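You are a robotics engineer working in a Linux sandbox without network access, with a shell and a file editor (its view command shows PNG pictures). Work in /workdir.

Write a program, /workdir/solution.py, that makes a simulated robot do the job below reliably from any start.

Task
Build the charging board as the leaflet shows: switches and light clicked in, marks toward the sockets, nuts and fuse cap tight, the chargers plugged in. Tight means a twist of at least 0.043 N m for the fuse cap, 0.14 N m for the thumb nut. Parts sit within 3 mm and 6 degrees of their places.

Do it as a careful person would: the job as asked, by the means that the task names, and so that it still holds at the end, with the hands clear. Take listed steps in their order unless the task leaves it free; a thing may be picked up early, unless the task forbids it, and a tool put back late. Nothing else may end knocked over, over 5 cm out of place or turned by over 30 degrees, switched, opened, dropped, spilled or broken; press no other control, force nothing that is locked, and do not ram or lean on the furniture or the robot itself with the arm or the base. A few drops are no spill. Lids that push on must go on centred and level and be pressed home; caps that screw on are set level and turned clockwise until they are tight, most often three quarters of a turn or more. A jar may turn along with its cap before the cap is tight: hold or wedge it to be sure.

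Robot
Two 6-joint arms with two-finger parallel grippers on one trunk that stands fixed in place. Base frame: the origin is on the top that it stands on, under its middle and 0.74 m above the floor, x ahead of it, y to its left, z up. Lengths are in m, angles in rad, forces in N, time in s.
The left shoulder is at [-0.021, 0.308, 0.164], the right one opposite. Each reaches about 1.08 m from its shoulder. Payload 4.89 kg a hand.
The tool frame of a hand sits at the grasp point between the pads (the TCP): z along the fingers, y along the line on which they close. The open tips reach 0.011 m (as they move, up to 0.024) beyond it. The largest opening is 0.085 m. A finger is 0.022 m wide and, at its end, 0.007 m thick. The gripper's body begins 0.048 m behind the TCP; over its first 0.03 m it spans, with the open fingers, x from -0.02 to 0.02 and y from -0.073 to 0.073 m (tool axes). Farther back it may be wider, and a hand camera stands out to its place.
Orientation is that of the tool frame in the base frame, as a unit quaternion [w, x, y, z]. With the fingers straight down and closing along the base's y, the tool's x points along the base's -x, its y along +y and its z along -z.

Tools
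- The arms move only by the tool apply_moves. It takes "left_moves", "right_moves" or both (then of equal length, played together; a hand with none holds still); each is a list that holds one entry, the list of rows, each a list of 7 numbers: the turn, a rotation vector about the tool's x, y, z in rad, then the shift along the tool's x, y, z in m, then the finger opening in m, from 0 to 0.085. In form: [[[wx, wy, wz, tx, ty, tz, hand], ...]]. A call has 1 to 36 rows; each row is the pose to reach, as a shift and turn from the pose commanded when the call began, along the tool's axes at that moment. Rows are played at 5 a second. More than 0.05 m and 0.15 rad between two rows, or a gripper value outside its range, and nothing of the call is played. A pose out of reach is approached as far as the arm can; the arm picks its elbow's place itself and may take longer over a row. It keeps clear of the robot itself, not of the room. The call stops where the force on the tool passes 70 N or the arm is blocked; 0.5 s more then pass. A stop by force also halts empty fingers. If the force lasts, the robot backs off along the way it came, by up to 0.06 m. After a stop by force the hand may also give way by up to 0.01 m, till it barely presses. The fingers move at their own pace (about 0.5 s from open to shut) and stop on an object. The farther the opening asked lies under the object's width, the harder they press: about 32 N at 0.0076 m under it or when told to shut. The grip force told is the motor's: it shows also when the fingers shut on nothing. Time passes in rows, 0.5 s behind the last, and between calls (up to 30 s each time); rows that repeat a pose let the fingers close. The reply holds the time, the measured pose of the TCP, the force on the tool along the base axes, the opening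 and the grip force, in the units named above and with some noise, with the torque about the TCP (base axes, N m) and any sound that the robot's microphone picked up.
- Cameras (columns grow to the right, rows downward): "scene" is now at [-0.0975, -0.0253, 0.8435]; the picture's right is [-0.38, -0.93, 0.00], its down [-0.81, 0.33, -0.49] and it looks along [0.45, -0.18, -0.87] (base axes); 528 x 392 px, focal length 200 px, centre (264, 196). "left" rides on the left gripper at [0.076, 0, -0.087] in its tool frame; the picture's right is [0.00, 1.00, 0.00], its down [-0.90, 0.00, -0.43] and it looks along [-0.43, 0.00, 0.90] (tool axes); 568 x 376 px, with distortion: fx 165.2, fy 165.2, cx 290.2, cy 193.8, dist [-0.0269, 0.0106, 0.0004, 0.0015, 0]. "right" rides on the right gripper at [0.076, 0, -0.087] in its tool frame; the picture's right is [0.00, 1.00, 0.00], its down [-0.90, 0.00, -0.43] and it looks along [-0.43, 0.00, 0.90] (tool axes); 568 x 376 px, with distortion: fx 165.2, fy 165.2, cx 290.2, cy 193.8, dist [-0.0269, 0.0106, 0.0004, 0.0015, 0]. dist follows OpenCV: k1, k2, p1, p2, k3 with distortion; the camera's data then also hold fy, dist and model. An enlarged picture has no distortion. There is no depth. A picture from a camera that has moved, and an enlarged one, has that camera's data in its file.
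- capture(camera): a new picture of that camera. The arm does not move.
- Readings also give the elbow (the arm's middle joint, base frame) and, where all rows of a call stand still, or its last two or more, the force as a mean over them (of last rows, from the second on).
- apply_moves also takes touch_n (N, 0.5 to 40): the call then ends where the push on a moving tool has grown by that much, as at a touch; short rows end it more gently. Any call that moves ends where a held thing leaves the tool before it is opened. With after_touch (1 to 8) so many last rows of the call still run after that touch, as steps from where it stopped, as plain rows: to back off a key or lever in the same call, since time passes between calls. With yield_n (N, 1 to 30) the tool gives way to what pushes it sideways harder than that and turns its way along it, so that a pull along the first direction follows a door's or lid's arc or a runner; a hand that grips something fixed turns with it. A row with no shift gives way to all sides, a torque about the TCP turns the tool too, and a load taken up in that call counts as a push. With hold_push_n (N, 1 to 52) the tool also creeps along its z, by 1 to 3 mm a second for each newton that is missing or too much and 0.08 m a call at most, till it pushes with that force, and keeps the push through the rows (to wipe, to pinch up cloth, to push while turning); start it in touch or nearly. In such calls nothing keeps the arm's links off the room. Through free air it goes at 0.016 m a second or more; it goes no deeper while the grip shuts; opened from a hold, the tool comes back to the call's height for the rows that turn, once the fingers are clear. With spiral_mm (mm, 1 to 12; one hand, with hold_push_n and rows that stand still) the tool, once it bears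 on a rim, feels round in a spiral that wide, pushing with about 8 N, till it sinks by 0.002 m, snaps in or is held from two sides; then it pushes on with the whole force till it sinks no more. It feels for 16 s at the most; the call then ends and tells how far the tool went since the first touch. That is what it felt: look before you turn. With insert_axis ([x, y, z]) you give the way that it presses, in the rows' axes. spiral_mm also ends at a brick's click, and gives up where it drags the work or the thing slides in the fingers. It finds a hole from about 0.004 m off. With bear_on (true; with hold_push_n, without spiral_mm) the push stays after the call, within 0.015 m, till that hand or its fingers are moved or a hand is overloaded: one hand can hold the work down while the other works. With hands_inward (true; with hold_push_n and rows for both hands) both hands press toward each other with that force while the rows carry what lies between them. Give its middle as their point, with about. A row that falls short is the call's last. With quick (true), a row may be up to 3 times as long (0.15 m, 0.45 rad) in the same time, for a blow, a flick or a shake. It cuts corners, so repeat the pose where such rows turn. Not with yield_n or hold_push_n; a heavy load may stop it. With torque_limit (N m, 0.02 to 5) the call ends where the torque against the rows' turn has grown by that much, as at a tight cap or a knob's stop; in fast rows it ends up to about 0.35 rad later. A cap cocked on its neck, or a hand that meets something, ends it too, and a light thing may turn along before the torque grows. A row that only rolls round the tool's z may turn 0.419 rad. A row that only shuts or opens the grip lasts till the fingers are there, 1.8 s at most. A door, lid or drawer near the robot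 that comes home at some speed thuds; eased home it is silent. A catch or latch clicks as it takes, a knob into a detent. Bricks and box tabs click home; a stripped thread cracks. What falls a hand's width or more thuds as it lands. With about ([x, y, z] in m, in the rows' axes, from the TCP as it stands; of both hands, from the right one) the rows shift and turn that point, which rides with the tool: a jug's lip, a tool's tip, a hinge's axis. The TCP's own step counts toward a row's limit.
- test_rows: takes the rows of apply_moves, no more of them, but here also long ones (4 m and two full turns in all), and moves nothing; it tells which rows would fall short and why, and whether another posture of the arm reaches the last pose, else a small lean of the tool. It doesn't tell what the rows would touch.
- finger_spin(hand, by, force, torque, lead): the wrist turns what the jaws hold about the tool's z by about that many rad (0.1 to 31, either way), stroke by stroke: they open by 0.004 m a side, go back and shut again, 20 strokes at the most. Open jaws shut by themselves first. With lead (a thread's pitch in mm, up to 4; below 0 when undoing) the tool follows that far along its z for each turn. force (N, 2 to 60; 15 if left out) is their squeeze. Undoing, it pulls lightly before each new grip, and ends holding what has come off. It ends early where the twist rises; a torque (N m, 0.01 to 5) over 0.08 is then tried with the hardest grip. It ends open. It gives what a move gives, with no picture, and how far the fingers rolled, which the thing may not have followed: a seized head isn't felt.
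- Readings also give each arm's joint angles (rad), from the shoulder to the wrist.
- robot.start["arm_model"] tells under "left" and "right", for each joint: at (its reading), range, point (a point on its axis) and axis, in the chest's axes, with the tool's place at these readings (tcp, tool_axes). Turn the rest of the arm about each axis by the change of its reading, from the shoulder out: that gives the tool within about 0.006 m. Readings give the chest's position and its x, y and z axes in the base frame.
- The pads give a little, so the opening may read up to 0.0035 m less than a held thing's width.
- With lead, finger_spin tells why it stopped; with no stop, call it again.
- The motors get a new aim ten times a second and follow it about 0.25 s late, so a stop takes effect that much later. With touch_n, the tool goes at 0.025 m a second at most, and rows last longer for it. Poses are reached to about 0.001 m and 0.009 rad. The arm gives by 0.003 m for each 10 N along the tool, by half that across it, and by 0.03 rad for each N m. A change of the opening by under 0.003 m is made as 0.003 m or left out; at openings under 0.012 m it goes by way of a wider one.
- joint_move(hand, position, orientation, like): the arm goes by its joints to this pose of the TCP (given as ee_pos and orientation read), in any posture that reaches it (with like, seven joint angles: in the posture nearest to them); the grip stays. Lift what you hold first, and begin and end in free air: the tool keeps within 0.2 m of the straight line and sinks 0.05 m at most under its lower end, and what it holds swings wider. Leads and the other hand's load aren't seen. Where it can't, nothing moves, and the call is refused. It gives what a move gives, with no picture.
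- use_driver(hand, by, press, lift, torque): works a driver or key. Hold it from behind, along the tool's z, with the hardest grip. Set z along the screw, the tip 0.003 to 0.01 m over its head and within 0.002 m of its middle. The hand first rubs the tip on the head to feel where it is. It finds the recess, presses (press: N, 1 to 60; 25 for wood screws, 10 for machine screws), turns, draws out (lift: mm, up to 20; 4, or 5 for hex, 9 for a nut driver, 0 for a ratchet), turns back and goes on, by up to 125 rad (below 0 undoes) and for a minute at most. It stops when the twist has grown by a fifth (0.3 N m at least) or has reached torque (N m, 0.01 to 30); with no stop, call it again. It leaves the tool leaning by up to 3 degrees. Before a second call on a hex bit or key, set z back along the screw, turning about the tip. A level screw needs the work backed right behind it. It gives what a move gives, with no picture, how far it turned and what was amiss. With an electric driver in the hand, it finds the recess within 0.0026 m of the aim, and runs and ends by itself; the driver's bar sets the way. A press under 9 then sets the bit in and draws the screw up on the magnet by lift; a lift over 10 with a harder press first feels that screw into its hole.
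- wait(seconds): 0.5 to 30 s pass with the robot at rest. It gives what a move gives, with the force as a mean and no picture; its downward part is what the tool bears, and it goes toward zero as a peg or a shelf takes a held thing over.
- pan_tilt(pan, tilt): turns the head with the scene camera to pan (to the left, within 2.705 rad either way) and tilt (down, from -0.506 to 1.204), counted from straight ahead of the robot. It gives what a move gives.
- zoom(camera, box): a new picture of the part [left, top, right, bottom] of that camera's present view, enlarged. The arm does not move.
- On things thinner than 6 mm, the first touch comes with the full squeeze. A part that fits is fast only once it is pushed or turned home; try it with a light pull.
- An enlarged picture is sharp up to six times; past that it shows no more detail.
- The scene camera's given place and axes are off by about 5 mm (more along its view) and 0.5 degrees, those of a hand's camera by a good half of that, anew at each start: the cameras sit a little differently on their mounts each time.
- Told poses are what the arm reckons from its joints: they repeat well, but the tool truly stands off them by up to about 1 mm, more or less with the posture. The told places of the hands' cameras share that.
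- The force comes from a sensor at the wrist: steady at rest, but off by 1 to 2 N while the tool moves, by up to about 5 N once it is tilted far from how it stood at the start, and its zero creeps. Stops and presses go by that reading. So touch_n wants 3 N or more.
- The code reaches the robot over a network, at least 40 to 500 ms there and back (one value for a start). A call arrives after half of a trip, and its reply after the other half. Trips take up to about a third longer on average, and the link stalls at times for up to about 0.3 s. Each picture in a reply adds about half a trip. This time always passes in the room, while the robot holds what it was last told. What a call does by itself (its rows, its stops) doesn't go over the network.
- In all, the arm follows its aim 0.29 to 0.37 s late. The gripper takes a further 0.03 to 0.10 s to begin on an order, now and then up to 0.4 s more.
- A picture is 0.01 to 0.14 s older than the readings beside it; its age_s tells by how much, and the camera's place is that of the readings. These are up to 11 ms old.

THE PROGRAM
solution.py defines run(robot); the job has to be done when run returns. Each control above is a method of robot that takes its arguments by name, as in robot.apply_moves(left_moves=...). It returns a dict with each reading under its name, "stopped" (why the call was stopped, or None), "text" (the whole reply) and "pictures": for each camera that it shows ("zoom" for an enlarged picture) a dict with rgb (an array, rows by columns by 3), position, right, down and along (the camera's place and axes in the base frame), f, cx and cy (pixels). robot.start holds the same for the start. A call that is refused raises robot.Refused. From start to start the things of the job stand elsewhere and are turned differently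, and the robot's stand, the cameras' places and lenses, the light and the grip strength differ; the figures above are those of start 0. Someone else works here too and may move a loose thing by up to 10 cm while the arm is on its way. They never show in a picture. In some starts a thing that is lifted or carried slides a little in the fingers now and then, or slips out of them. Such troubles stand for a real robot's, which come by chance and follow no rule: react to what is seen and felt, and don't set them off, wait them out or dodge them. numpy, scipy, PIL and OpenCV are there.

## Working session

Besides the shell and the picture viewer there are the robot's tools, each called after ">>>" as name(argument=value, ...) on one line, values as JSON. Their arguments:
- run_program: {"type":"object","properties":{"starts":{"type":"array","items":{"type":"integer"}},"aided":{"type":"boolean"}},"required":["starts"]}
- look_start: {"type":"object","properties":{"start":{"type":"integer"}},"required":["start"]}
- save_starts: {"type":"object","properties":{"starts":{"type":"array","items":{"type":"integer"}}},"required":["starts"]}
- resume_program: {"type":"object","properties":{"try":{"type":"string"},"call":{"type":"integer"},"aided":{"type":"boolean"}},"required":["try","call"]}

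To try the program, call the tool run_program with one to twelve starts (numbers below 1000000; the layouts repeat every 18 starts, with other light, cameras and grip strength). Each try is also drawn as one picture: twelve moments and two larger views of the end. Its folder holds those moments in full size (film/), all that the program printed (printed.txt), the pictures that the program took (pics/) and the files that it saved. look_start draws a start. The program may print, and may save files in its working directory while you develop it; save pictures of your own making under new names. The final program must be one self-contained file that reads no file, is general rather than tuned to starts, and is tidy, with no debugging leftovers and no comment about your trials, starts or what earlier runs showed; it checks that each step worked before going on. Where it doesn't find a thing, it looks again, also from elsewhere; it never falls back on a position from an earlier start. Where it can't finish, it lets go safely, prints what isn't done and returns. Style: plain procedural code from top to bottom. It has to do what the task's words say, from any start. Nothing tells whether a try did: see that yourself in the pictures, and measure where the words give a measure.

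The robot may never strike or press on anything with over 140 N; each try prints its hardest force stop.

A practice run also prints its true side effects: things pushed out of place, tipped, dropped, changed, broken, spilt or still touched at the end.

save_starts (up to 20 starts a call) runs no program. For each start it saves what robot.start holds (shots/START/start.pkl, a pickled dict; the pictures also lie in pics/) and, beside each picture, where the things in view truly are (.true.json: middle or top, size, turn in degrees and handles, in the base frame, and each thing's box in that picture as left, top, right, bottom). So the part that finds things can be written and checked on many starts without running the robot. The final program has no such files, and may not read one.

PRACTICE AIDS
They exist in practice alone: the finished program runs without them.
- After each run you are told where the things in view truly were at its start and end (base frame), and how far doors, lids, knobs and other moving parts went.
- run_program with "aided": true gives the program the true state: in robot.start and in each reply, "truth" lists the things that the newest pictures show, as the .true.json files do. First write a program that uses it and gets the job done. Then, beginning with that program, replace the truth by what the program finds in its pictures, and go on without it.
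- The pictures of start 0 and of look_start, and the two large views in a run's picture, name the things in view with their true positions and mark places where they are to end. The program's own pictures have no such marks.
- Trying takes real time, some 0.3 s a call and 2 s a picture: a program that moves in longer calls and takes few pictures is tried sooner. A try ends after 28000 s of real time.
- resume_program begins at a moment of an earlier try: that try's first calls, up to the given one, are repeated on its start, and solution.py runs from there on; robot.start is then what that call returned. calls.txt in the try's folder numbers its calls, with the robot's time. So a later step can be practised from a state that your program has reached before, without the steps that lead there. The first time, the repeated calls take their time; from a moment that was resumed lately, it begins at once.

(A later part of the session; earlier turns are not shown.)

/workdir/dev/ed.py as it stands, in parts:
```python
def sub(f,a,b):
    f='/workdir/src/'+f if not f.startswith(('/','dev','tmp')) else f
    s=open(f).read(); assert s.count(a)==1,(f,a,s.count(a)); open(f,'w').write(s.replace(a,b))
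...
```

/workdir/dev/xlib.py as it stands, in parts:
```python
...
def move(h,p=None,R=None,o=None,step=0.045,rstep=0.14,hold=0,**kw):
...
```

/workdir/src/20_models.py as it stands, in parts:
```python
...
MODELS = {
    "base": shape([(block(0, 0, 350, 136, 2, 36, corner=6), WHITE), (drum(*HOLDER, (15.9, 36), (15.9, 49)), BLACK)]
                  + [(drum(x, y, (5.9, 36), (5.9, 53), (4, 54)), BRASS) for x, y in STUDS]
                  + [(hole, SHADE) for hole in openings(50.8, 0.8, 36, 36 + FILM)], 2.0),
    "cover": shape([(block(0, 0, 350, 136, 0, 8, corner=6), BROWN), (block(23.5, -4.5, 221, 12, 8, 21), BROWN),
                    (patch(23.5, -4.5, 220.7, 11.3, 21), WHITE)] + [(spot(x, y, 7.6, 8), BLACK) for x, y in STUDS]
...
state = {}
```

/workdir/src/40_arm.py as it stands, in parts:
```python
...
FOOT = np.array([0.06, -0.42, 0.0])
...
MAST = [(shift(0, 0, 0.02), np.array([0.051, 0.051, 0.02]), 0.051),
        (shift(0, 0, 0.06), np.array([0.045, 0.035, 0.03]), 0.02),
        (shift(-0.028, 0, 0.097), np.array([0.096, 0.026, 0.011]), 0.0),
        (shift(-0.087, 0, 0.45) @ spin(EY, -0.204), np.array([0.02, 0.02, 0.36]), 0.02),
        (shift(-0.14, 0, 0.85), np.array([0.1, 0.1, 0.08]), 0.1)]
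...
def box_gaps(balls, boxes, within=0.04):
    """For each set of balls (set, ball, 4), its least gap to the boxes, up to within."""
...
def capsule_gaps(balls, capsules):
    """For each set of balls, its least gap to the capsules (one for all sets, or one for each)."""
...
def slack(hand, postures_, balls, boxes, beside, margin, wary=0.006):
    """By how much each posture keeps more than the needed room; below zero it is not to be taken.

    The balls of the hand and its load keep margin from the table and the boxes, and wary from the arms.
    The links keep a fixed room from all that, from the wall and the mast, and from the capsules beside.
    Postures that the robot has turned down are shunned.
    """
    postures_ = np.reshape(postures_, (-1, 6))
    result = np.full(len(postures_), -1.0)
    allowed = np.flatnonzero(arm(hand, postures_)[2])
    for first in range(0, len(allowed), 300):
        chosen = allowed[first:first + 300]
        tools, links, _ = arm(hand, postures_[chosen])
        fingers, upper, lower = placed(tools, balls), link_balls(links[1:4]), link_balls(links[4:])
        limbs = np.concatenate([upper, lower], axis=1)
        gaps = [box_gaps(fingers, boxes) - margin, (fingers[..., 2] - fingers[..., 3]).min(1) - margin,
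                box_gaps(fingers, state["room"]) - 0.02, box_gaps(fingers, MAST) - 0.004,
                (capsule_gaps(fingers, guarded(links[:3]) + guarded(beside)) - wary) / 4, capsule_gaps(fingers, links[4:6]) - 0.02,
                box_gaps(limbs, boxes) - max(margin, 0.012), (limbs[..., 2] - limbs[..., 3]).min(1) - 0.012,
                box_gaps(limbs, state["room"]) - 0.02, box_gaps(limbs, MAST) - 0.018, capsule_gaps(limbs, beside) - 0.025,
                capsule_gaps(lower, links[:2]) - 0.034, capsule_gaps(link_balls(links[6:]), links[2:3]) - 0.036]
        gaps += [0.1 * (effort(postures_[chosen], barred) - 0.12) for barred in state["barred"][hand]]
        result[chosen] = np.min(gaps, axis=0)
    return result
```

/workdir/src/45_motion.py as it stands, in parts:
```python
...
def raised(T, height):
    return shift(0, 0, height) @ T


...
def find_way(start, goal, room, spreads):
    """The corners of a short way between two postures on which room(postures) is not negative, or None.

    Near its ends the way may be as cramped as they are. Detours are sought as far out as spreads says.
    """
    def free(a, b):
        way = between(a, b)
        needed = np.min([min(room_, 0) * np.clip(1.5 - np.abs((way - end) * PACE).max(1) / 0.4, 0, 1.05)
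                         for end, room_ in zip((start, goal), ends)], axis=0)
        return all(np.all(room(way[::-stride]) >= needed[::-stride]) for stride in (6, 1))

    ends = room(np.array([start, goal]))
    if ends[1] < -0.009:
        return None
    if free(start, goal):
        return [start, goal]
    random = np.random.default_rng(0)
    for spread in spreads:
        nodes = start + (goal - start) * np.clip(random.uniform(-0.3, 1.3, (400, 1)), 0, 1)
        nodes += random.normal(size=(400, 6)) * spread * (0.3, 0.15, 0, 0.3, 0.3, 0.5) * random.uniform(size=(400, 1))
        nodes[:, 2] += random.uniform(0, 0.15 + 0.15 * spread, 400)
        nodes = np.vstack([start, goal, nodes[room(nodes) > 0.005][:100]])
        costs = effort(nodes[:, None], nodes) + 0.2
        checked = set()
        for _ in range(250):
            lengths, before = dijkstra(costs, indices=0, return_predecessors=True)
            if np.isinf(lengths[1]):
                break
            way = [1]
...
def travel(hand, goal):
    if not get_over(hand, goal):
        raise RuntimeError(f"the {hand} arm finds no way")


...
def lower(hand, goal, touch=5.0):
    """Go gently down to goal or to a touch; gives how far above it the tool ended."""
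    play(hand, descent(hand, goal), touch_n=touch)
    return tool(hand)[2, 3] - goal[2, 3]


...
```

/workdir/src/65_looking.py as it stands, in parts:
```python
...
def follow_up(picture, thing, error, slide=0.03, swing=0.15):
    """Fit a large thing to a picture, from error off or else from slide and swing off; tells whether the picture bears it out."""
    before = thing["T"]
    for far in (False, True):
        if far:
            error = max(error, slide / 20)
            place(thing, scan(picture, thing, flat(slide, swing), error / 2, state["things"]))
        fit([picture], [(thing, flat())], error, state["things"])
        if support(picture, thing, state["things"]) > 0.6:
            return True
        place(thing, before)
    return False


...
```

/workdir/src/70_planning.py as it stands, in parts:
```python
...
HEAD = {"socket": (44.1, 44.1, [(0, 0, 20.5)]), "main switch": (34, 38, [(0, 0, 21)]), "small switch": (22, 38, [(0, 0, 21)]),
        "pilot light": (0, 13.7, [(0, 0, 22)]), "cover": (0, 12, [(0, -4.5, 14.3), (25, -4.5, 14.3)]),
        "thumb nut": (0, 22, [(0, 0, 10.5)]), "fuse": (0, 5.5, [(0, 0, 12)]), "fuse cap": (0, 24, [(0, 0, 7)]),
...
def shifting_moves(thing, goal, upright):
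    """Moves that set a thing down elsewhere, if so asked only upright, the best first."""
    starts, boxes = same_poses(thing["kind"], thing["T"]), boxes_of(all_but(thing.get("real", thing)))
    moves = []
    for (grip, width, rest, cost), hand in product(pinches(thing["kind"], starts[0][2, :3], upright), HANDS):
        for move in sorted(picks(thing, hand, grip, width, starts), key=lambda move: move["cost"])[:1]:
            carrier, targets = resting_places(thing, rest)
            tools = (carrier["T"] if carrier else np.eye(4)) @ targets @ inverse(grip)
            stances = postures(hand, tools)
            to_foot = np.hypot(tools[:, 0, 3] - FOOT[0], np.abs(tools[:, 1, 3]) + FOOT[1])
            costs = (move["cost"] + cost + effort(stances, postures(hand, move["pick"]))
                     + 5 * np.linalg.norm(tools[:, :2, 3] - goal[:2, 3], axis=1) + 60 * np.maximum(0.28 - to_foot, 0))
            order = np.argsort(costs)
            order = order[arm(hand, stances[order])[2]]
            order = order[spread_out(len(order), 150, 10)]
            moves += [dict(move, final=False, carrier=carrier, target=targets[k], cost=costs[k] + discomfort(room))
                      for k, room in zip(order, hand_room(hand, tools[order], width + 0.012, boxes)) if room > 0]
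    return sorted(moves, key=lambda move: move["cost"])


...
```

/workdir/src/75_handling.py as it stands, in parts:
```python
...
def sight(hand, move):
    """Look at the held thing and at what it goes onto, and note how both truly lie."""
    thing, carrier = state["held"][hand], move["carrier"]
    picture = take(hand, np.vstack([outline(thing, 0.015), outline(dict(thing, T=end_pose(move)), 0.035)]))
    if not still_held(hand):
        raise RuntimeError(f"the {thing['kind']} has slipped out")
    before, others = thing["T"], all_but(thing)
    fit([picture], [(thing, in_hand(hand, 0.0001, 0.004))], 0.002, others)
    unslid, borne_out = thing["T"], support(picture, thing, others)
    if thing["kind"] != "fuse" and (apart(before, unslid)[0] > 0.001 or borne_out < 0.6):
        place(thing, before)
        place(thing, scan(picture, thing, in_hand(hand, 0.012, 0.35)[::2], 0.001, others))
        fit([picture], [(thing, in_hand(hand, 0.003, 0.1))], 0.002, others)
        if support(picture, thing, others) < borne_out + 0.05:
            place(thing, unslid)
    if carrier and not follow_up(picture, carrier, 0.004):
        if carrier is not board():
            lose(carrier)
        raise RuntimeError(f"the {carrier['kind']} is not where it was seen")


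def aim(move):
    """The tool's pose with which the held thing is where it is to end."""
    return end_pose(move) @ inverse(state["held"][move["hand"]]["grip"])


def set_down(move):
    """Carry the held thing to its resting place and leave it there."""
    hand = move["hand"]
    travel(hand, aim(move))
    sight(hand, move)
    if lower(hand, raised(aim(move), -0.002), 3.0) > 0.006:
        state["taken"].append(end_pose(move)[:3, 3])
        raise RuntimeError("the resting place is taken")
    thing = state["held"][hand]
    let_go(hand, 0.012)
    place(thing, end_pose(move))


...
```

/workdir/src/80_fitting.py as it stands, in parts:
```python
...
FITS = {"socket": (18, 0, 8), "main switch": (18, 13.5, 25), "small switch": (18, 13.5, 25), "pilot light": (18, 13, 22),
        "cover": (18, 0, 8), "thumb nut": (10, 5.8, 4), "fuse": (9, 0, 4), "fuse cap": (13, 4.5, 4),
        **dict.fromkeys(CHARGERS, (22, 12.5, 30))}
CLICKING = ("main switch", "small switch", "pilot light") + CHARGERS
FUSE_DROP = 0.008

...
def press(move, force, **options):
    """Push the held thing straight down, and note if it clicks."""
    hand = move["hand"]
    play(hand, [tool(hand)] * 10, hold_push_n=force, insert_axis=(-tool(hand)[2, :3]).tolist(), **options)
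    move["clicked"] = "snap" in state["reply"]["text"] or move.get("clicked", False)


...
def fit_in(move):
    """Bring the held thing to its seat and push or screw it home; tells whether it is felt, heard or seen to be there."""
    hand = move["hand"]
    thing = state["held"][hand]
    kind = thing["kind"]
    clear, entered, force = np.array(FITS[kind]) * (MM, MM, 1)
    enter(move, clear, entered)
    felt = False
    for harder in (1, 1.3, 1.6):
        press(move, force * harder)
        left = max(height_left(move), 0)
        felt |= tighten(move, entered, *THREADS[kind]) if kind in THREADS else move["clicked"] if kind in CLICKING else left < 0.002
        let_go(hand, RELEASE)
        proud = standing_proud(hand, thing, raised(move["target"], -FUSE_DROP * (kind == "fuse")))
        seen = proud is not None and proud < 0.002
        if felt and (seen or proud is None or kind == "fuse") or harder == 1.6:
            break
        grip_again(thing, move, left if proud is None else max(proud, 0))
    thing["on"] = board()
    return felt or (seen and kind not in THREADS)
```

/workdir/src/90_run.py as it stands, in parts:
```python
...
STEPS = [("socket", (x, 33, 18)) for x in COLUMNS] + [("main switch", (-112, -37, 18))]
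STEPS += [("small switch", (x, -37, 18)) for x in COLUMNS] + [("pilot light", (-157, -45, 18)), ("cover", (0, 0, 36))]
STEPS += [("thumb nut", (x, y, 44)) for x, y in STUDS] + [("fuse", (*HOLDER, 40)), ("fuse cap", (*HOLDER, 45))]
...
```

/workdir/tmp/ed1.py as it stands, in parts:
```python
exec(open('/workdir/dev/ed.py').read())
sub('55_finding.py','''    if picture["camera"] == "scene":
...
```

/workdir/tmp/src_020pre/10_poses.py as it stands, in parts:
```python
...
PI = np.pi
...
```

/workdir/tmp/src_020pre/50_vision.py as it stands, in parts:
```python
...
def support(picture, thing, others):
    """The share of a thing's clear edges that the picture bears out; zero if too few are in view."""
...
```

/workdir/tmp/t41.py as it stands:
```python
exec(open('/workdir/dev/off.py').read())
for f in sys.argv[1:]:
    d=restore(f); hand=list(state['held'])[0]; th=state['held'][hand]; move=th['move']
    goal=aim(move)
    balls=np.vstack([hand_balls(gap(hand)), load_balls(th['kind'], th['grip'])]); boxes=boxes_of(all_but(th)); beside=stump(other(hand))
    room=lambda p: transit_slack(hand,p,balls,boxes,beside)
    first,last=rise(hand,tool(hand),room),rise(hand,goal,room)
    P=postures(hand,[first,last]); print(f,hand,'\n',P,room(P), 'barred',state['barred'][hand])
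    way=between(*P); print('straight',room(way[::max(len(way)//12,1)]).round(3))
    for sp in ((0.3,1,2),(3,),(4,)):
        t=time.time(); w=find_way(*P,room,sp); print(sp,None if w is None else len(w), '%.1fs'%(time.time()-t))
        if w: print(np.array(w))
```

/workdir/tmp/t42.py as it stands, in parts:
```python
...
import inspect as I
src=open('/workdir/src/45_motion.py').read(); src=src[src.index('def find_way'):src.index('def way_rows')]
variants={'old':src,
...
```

View /workdir/tmp/m.png

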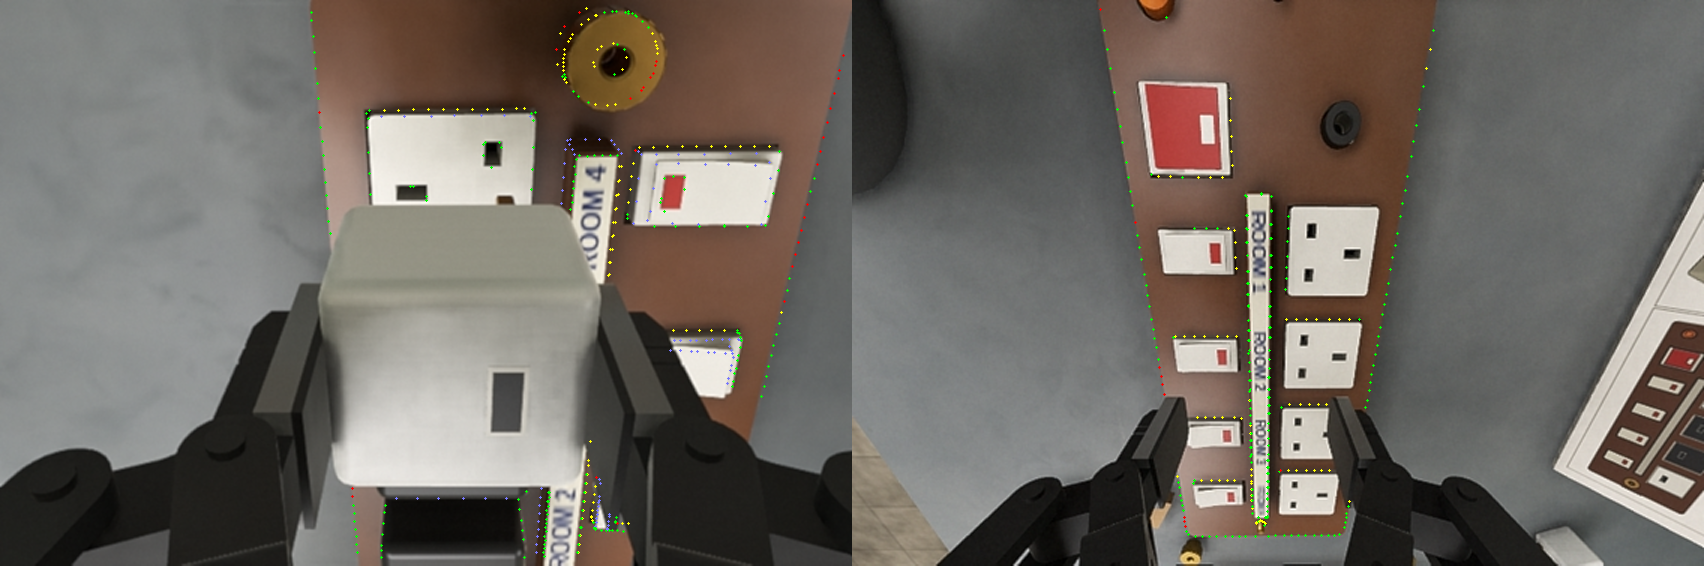

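```bash
cd /workdir && cat dev/ed.py && cat > tmp/ed2.py <<'E'
exec(open('/workdir/dev/ed.py').read())
sub('src/45_motion.py', """        nodes = start + (goal - start) * np.clip(random.uniform(-0.3, 1.3, (400, 1)), 0, 1)
        nodes += random.normal(size=(400, 6)) * spread * (0.3, 0.15, 0, 0.3, 0.3, 0.5) * random.uniform(size=(400, 1))
""", """        nodes = start + (goal - start) * np.clip(random.uniform(-0.3, 1.3, (400, 1)) + random.normal(0, 0.3 * spread, (400, 6)), 0, 1)
        nodes += random.normal(size=(400, 6)) * spread * (0.3, 0.15, 0, 0.3, 0.3, 0.5) * random.uniform(size=(400, 1))
        nodes[::2, (1, 3, 4)] = random.normal((0.27, 0, PI / 2), (0.05, 0.2, 0.3), (200, 3))
""")
sub('src/45_motion.py', "Near its ends the way may be as cramped as they are. Detours are sought as far out as spreads says.",
 "Near its ends the way may be as cramped as they are. Detours are sought as far out as spreads says,\n    and with the arm drawn in.")
sub('src/40_arm.py', """box_gaps(fingers, MAST) - 0.004,""", """box_gaps(fingers, MAST) - 0.007 - wary,""")
sub('src/40_arm.py', """box_gaps(limbs, MAST) - 0.018, capsule_gaps(limbs, beside) - 0.025,
""", """box_gaps(lower, MAST) - 0.018, box_gaps(upper, MAST, 0.09) - 0.046,
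                capsule_gaps(limbs, beside) - 0.025,
""")
sub('src/40_arm.py', "and wary from the arms.", "and wary from the robot.")
sub('src/70_planning.py', """            to_foot = np.hypot(tools[:, 0, 3] - FOOT[0], np.abs(tools[:, 1, 3]) + FOOT[1])
""", """            to_foot = np.hypot(tools[:, 0, 3] - FOOT[0], np.abs(tools[:, 1, 3]) + FOOT[1])
            to_mast = np.hypot(np.maximum(tools[:, 0, 3], 0), tools[:, 1, 3])
""")
sub('src/70_planning.py', "60 * np.maximum(0.28 - to_foot, 0))", "60 * np.maximum(0.28 - np.minimum(to_foot, to_mast + 0.08), 0))")
sub('src/65_looking.py', "if support(picture, thing, state[\"things\"]) > 0.6:\n            return True", "if support(picture, thing, state[\"things\"]) > 0.5 + 0.1 * far:\n            return True")
sub('src/75_handling.py', '''and note how both truly lie."""''', '''and note how both truly lie; tells whether the first is seen well."""''')
sub('src/75_handling.py', """        raise RuntimeError(f"the {carrier['kind']} is not where it was seen")
""", """        raise RuntimeError(f"the {carrier['kind']} is not where it was seen")
    return support(picture, thing, others) > 0.6
""")
sub('src/75_handling.py', '''    """Carry the held thing to its resting place and leave it there."""
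    hand = move["hand"]
    travel(hand, aim(move))
    sight(hand, move)
    if lower(hand, raised(aim(move), -0.002), 3.0) > 0.006:
''', '''    """Carry the held thing to its resting place and leave it there; if it has swung out of sight, it may touch early."""
    hand = move["hand"]
    travel(hand, aim(move))
    early = 0.014 if sight(hand, move) else 0.045
    goal = raised(aim(move), -0.002)
    if lower(hand, goal, 3.0) > 0.005 and lower(hand, goal, 3.0) > early:
''')
# cover: deep grip, let go just over its seat
sub('src/70_planning.py', "[(0, -4.5, 14.3), (25, -4.5, 14.3)]", "[(0, -4.5, 10.6), (25, -4.5, 10.6)]")
sub('src/90_run.py', '("cover", (0, 0, 36))', '("cover", (0, 0, 43))')
sub('src/80_fitting.py', '"cover": (18, 0, 8), "thumb nut": (10, 5.8, 4), "fuse": (9, 0, 4)', '"cover": (11, 0, 0), "thumb nut": (10, 5.8, 4), "fuse": (9, 0, 0)')
sub('src/80_fitting.py', "FUSE_DROP = 0.008", '# The fingers have no room at the seats of these, which slide the last bit by themselves.\nSLIDES = {"cover": 0.007, "fuse": 0.008}')
sub('src/80_fitting.py', """        press(move, force * harder)
        left =""", """        if force:
            press(move, force * harder)
        left =""")
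sub('src/80_fitting.py', """-FUSE_DROP * (kind == "fuse")))
        seen = proud is not None and proud < 0.002
        if felt and (seen or proud is None or kind == "fuse") or harder == 1.6:""", """-SLIDES.get(kind, 0)))
        seen = proud is not None and proud < 0.0018 + 0.018 * MODELS[kind]["radius"]
        if felt and (seen or proud is None) or not force or harder == 1.6:""")
E
python tmp/ed2.py; export OMP_NUM_THREADS=1 OPENBLAS_NUM_THREADS=1; python tmp/t41.py runs/021_start47/0526_took.pkl runs/021_start47/056?_took.pkl runs/021_start48/03[2-9]?_took.pkl | grep -E "took|0.3, 1"
```

```text
def sub(f,a,b):
    f='/workdir/src/'+f if not f.startswith(('/','dev','tmp')) else f
    s=open(f).read(); assert s.count(a)==1,(f,a,s.count(a)); open(f,'w').write(s.replace(a,b))
def cut(f,a,b,new):
    """replace from marker a up to (not including) marker b"""
    f='/workdir/src/'+f if not f.startswith(('/','dev','tmp')) else f
    s=open(f).read(); assert s.count(a)==1,(f,a,s.count(a)); i=s.index(a); j=len(s) if b is None else s.index(b,i+1); open(f,'w').write(s[:i]+new+s[j:])
runs/021_start47/0526_took.pkl left 
(0.3, 1, 2) None 4.1s
runs/021_start47/0562_took.pkl left 
(0.3, 1, 2) None 4.1s
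runs/021_start48/0322_took.pkl left 
(0.3, 1, 2) None 3.9s
runs/021_start48/0334_took.pkl left 
(0.3, 1, 2) None 4.0s
runs/021_start48/0361_took.pkl left 
(0.3, 1, 2) None 4.0s
runs/021_start48/0373_took.pkl left 
(0.3, 1, 2) None 3.8s
runs/021_start48/0385_took.pkl left 
(0.3, 1, 2) 3 0.1s
runs/021_start48/0398_took.pkl left 
(0.3, 1, 2) 2 0.0sTraceback (most recent call last):
  File "/workdir/tmp/ed2.py", line 2, in <module>
    sub('src/45_motion.py', """        nodes = start + (goal - start) * np.clip(random.uniform(-0.3, 1.3, (400, 1)), 0, 1)
    ~~~^^^^^^^^^^^^^^^^^^^^^^^^^^^^^^^^^^^^^^^^^^^^^^^^^^^^^^^^^^^^^^^^^^^^^^^^^^^^^^^^^^^^^^^^^^^^^^^^^^^^^^^^^^^^^^^^^^^
            nodes += random.normal(size=(400, 6)) * spread * (0.3, 0.15, 0, 0.3, 0.3, 0.5) * random.uniform(size=(400, 1))
            ^^^^^^^^^^^^^^^^^^^^^^^^^^^^^^^^^^^^^^^^^^^^^^^^^^^^^^^^^^^^^^^^^^^^^^^^^^^^^^^^^^^^^^^^^^^^^^^^^^^^^^^^^^^^^^
    ...<2 lines>...
            nodes[::2, (1, 3, 4)] = random.normal((0.27, 0, PI / 2), (0.05, 0.2, 0.3), (200, 3))
            ^^^^^^^^^^^^^^^^^^^^^^^^^^^^^^^^^^^^^^^^^^^^^^^^^^^^^^^^^^^^^^^^^^^^^^^^^^^^^^^^^^^^
    """)
    ^^^^
  File "<string>", line 3, in sub
FileNotFoundError: [Errno 2] No such file or directory: '/workdir/src/src/45_motion.py'
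```

```bash
cd /workdir && cat tmp/ed2.py && wc -l src/*.py
```

```text
exec(open('/workdir/dev/ed.py').read())
sub('src/45_motion.py', """        nodes = start + (goal - start) * np.clip(random.uniform(-0.3, 1.3, (400, 1)), 0, 1)
        nodes += random.normal(size=(400, 6)) * spread * (0.3, 0.15, 0, 0.3, 0.3, 0.5) * random.uniform(size=(400, 1))
""", """        nodes = start + (goal - start) * np.clip(random.uniform(-0.3, 1.3, (400, 1)) + random.normal(0, 0.3 * spread, (400, 6)), 0, 1)
        nodes += random.normal(size=(400, 6)) * spread * (0.3, 0.15, 0, 0.3, 0.3, 0.5) * random.uniform(size=(400, 1))
        nodes[::2, (1, 3, 4)] = random.normal((0.27, 0, PI / 2), (0.05, 0.2, 0.3), (200, 3))
""")
sub('src/45_motion.py', "Near its ends the way may be as cramped as they are. Detours are sought as far out as spreads says.",
 "Near its ends the way may be as cramped as they are. Detours are sought as far out as spreads says,\n    and with the arm drawn in.")
sub('src/40_arm.py', """box_gaps(fingers, MAST) - 0.004,""", """box_gaps(fingers, MAST) - 0.007 - wary,""")
sub('src/40_arm.py', """box_gaps(limbs, MAST) - 0.018, capsule_gaps(limbs, beside) - 0.025,
""", """box_gaps(lower, MAST) - 0.018, box_gaps(upper, MAST, 0.09) - 0.046,
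                capsule_gaps(limbs, beside) - 0.025,
""")
sub('src/40_arm.py', "and wary from the arms.", "and wary from the robot.")
sub('src/70_planning.py', """            to_foot = np.hypot(tools[:, 0, 3] - FOOT[0], np.abs(tools[:, 1, 3]) + FOOT[1])
""", """            to_foot = np.hypot(tools[:, 0, 3] - FOOT[0], np.abs(tools[:, 1, 3]) + FOOT[1])
            to_mast = np.hypot(np.maximum(tools[:, 0, 3], 0), tools[:, 1, 3])
""")
sub('src/70_planning.py', "60 * np.maximum(0.28 - to_foot, 0))", "60 * np.maximum(0.28 - np.minimum(to_foot, to_mast + 0.08), 0))")
sub('src/65_looking.py', "if support(picture, thing, state[\"things\"]) > 0.6:\n            return True", "if support(picture, thing, state[\"things\"]) > 0.5 + 0.1 * far:\n            return True")
sub('src/75_handling.py', '''and note how both truly lie."""''', '''and note how both truly lie; tells whether the first is seen well."""''')
sub('src/75_handling.py', """        raise RuntimeError(f"the {carrier['kind']} is not where it was seen")
""", """        raise RuntimeError(f"the {carrier['kind']} is not where it was seen")
    return support(picture, thing, others) > 0.6
""")
sub('src/75_handling.py', '''    """Carry the held thing to its resting place and leave it there."""
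    hand = move["hand"]
    travel(hand, aim(move))
    sight(hand, move)
    if lower(hand, raised(aim(move), -0.002), 3.0) > 0.006:
''', '''    """Carry the held thing to its resting place and leave it there; if it has swung out of sight, it may touch early."""
    hand = move["hand"]
    travel(hand, aim(move))
    early = 0.014 if sight(hand, move) else 0.045
    goal = raised(aim(move), -0.002)
    if lower(hand, goal, 3.0) > 0.005 and lower(hand, goal, 3.0) > early:
''')
# cover: deep grip, let go just over its seat
sub('src/70_planning.py', "[(0, -4.5, 14.3), (25, -4.5, 14.3)]", "[(0, -4.5, 10.6), (25, -4.5, 10.6)]")
sub('src/90_run.py', '("cover", (0, 0, 36))', '("cover", (0, 0, 43))')
sub('src/80_fitting.py', '"cover": (18, 0, 8), "thumb nut": (10, 5.8, 4), "fuse": (9, 0, 4)', '"cover": (11, 0, 0), "thumb nut": (10, 5.8, 4), "fuse": (9, 0, 0)')
sub('src/80_fitting.py', "FUSE_DROP = 0.008", '# The fingers have no room at the seats of these, which slide the last bit by themselves.\nSLIDES = {"cover": 0.007, "fuse": 0.008}')
sub('src/80_fitting.py', """        press(move, force * harder)
        left =""", """        if force:
            press(move, force * harder)
        left =""")
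sub('src/80_fitting.py', """-FUSE_DROP * (kind == "fuse")))
        seen = proud is not None and proud < 0.002
        if felt and (seen or proud is None or kind == "fuse") or harder == 1.6:""", """-SLIDES.get(kind, 0)))
        seen = proud is not None and proud < 0.0018 + 0.018 * MODELS[kind]["radius"]
        if felt and (seen or proud is None) or not force or harder == 1.6:""")
    65 src/10_poses.py
   144 src/20_models.py
   203 src/40_arm.py
   276 src/45_motion.py
   285 src/50_vision.py
   272 src/55_finding.py
   132 src/60_survey.py
   155 src/65_looking.py
   204 src/70_planning.py
   162 src/75_handling.py
   107 src/80_fitting.py
    73 src/90_run.py
  2078 total
```

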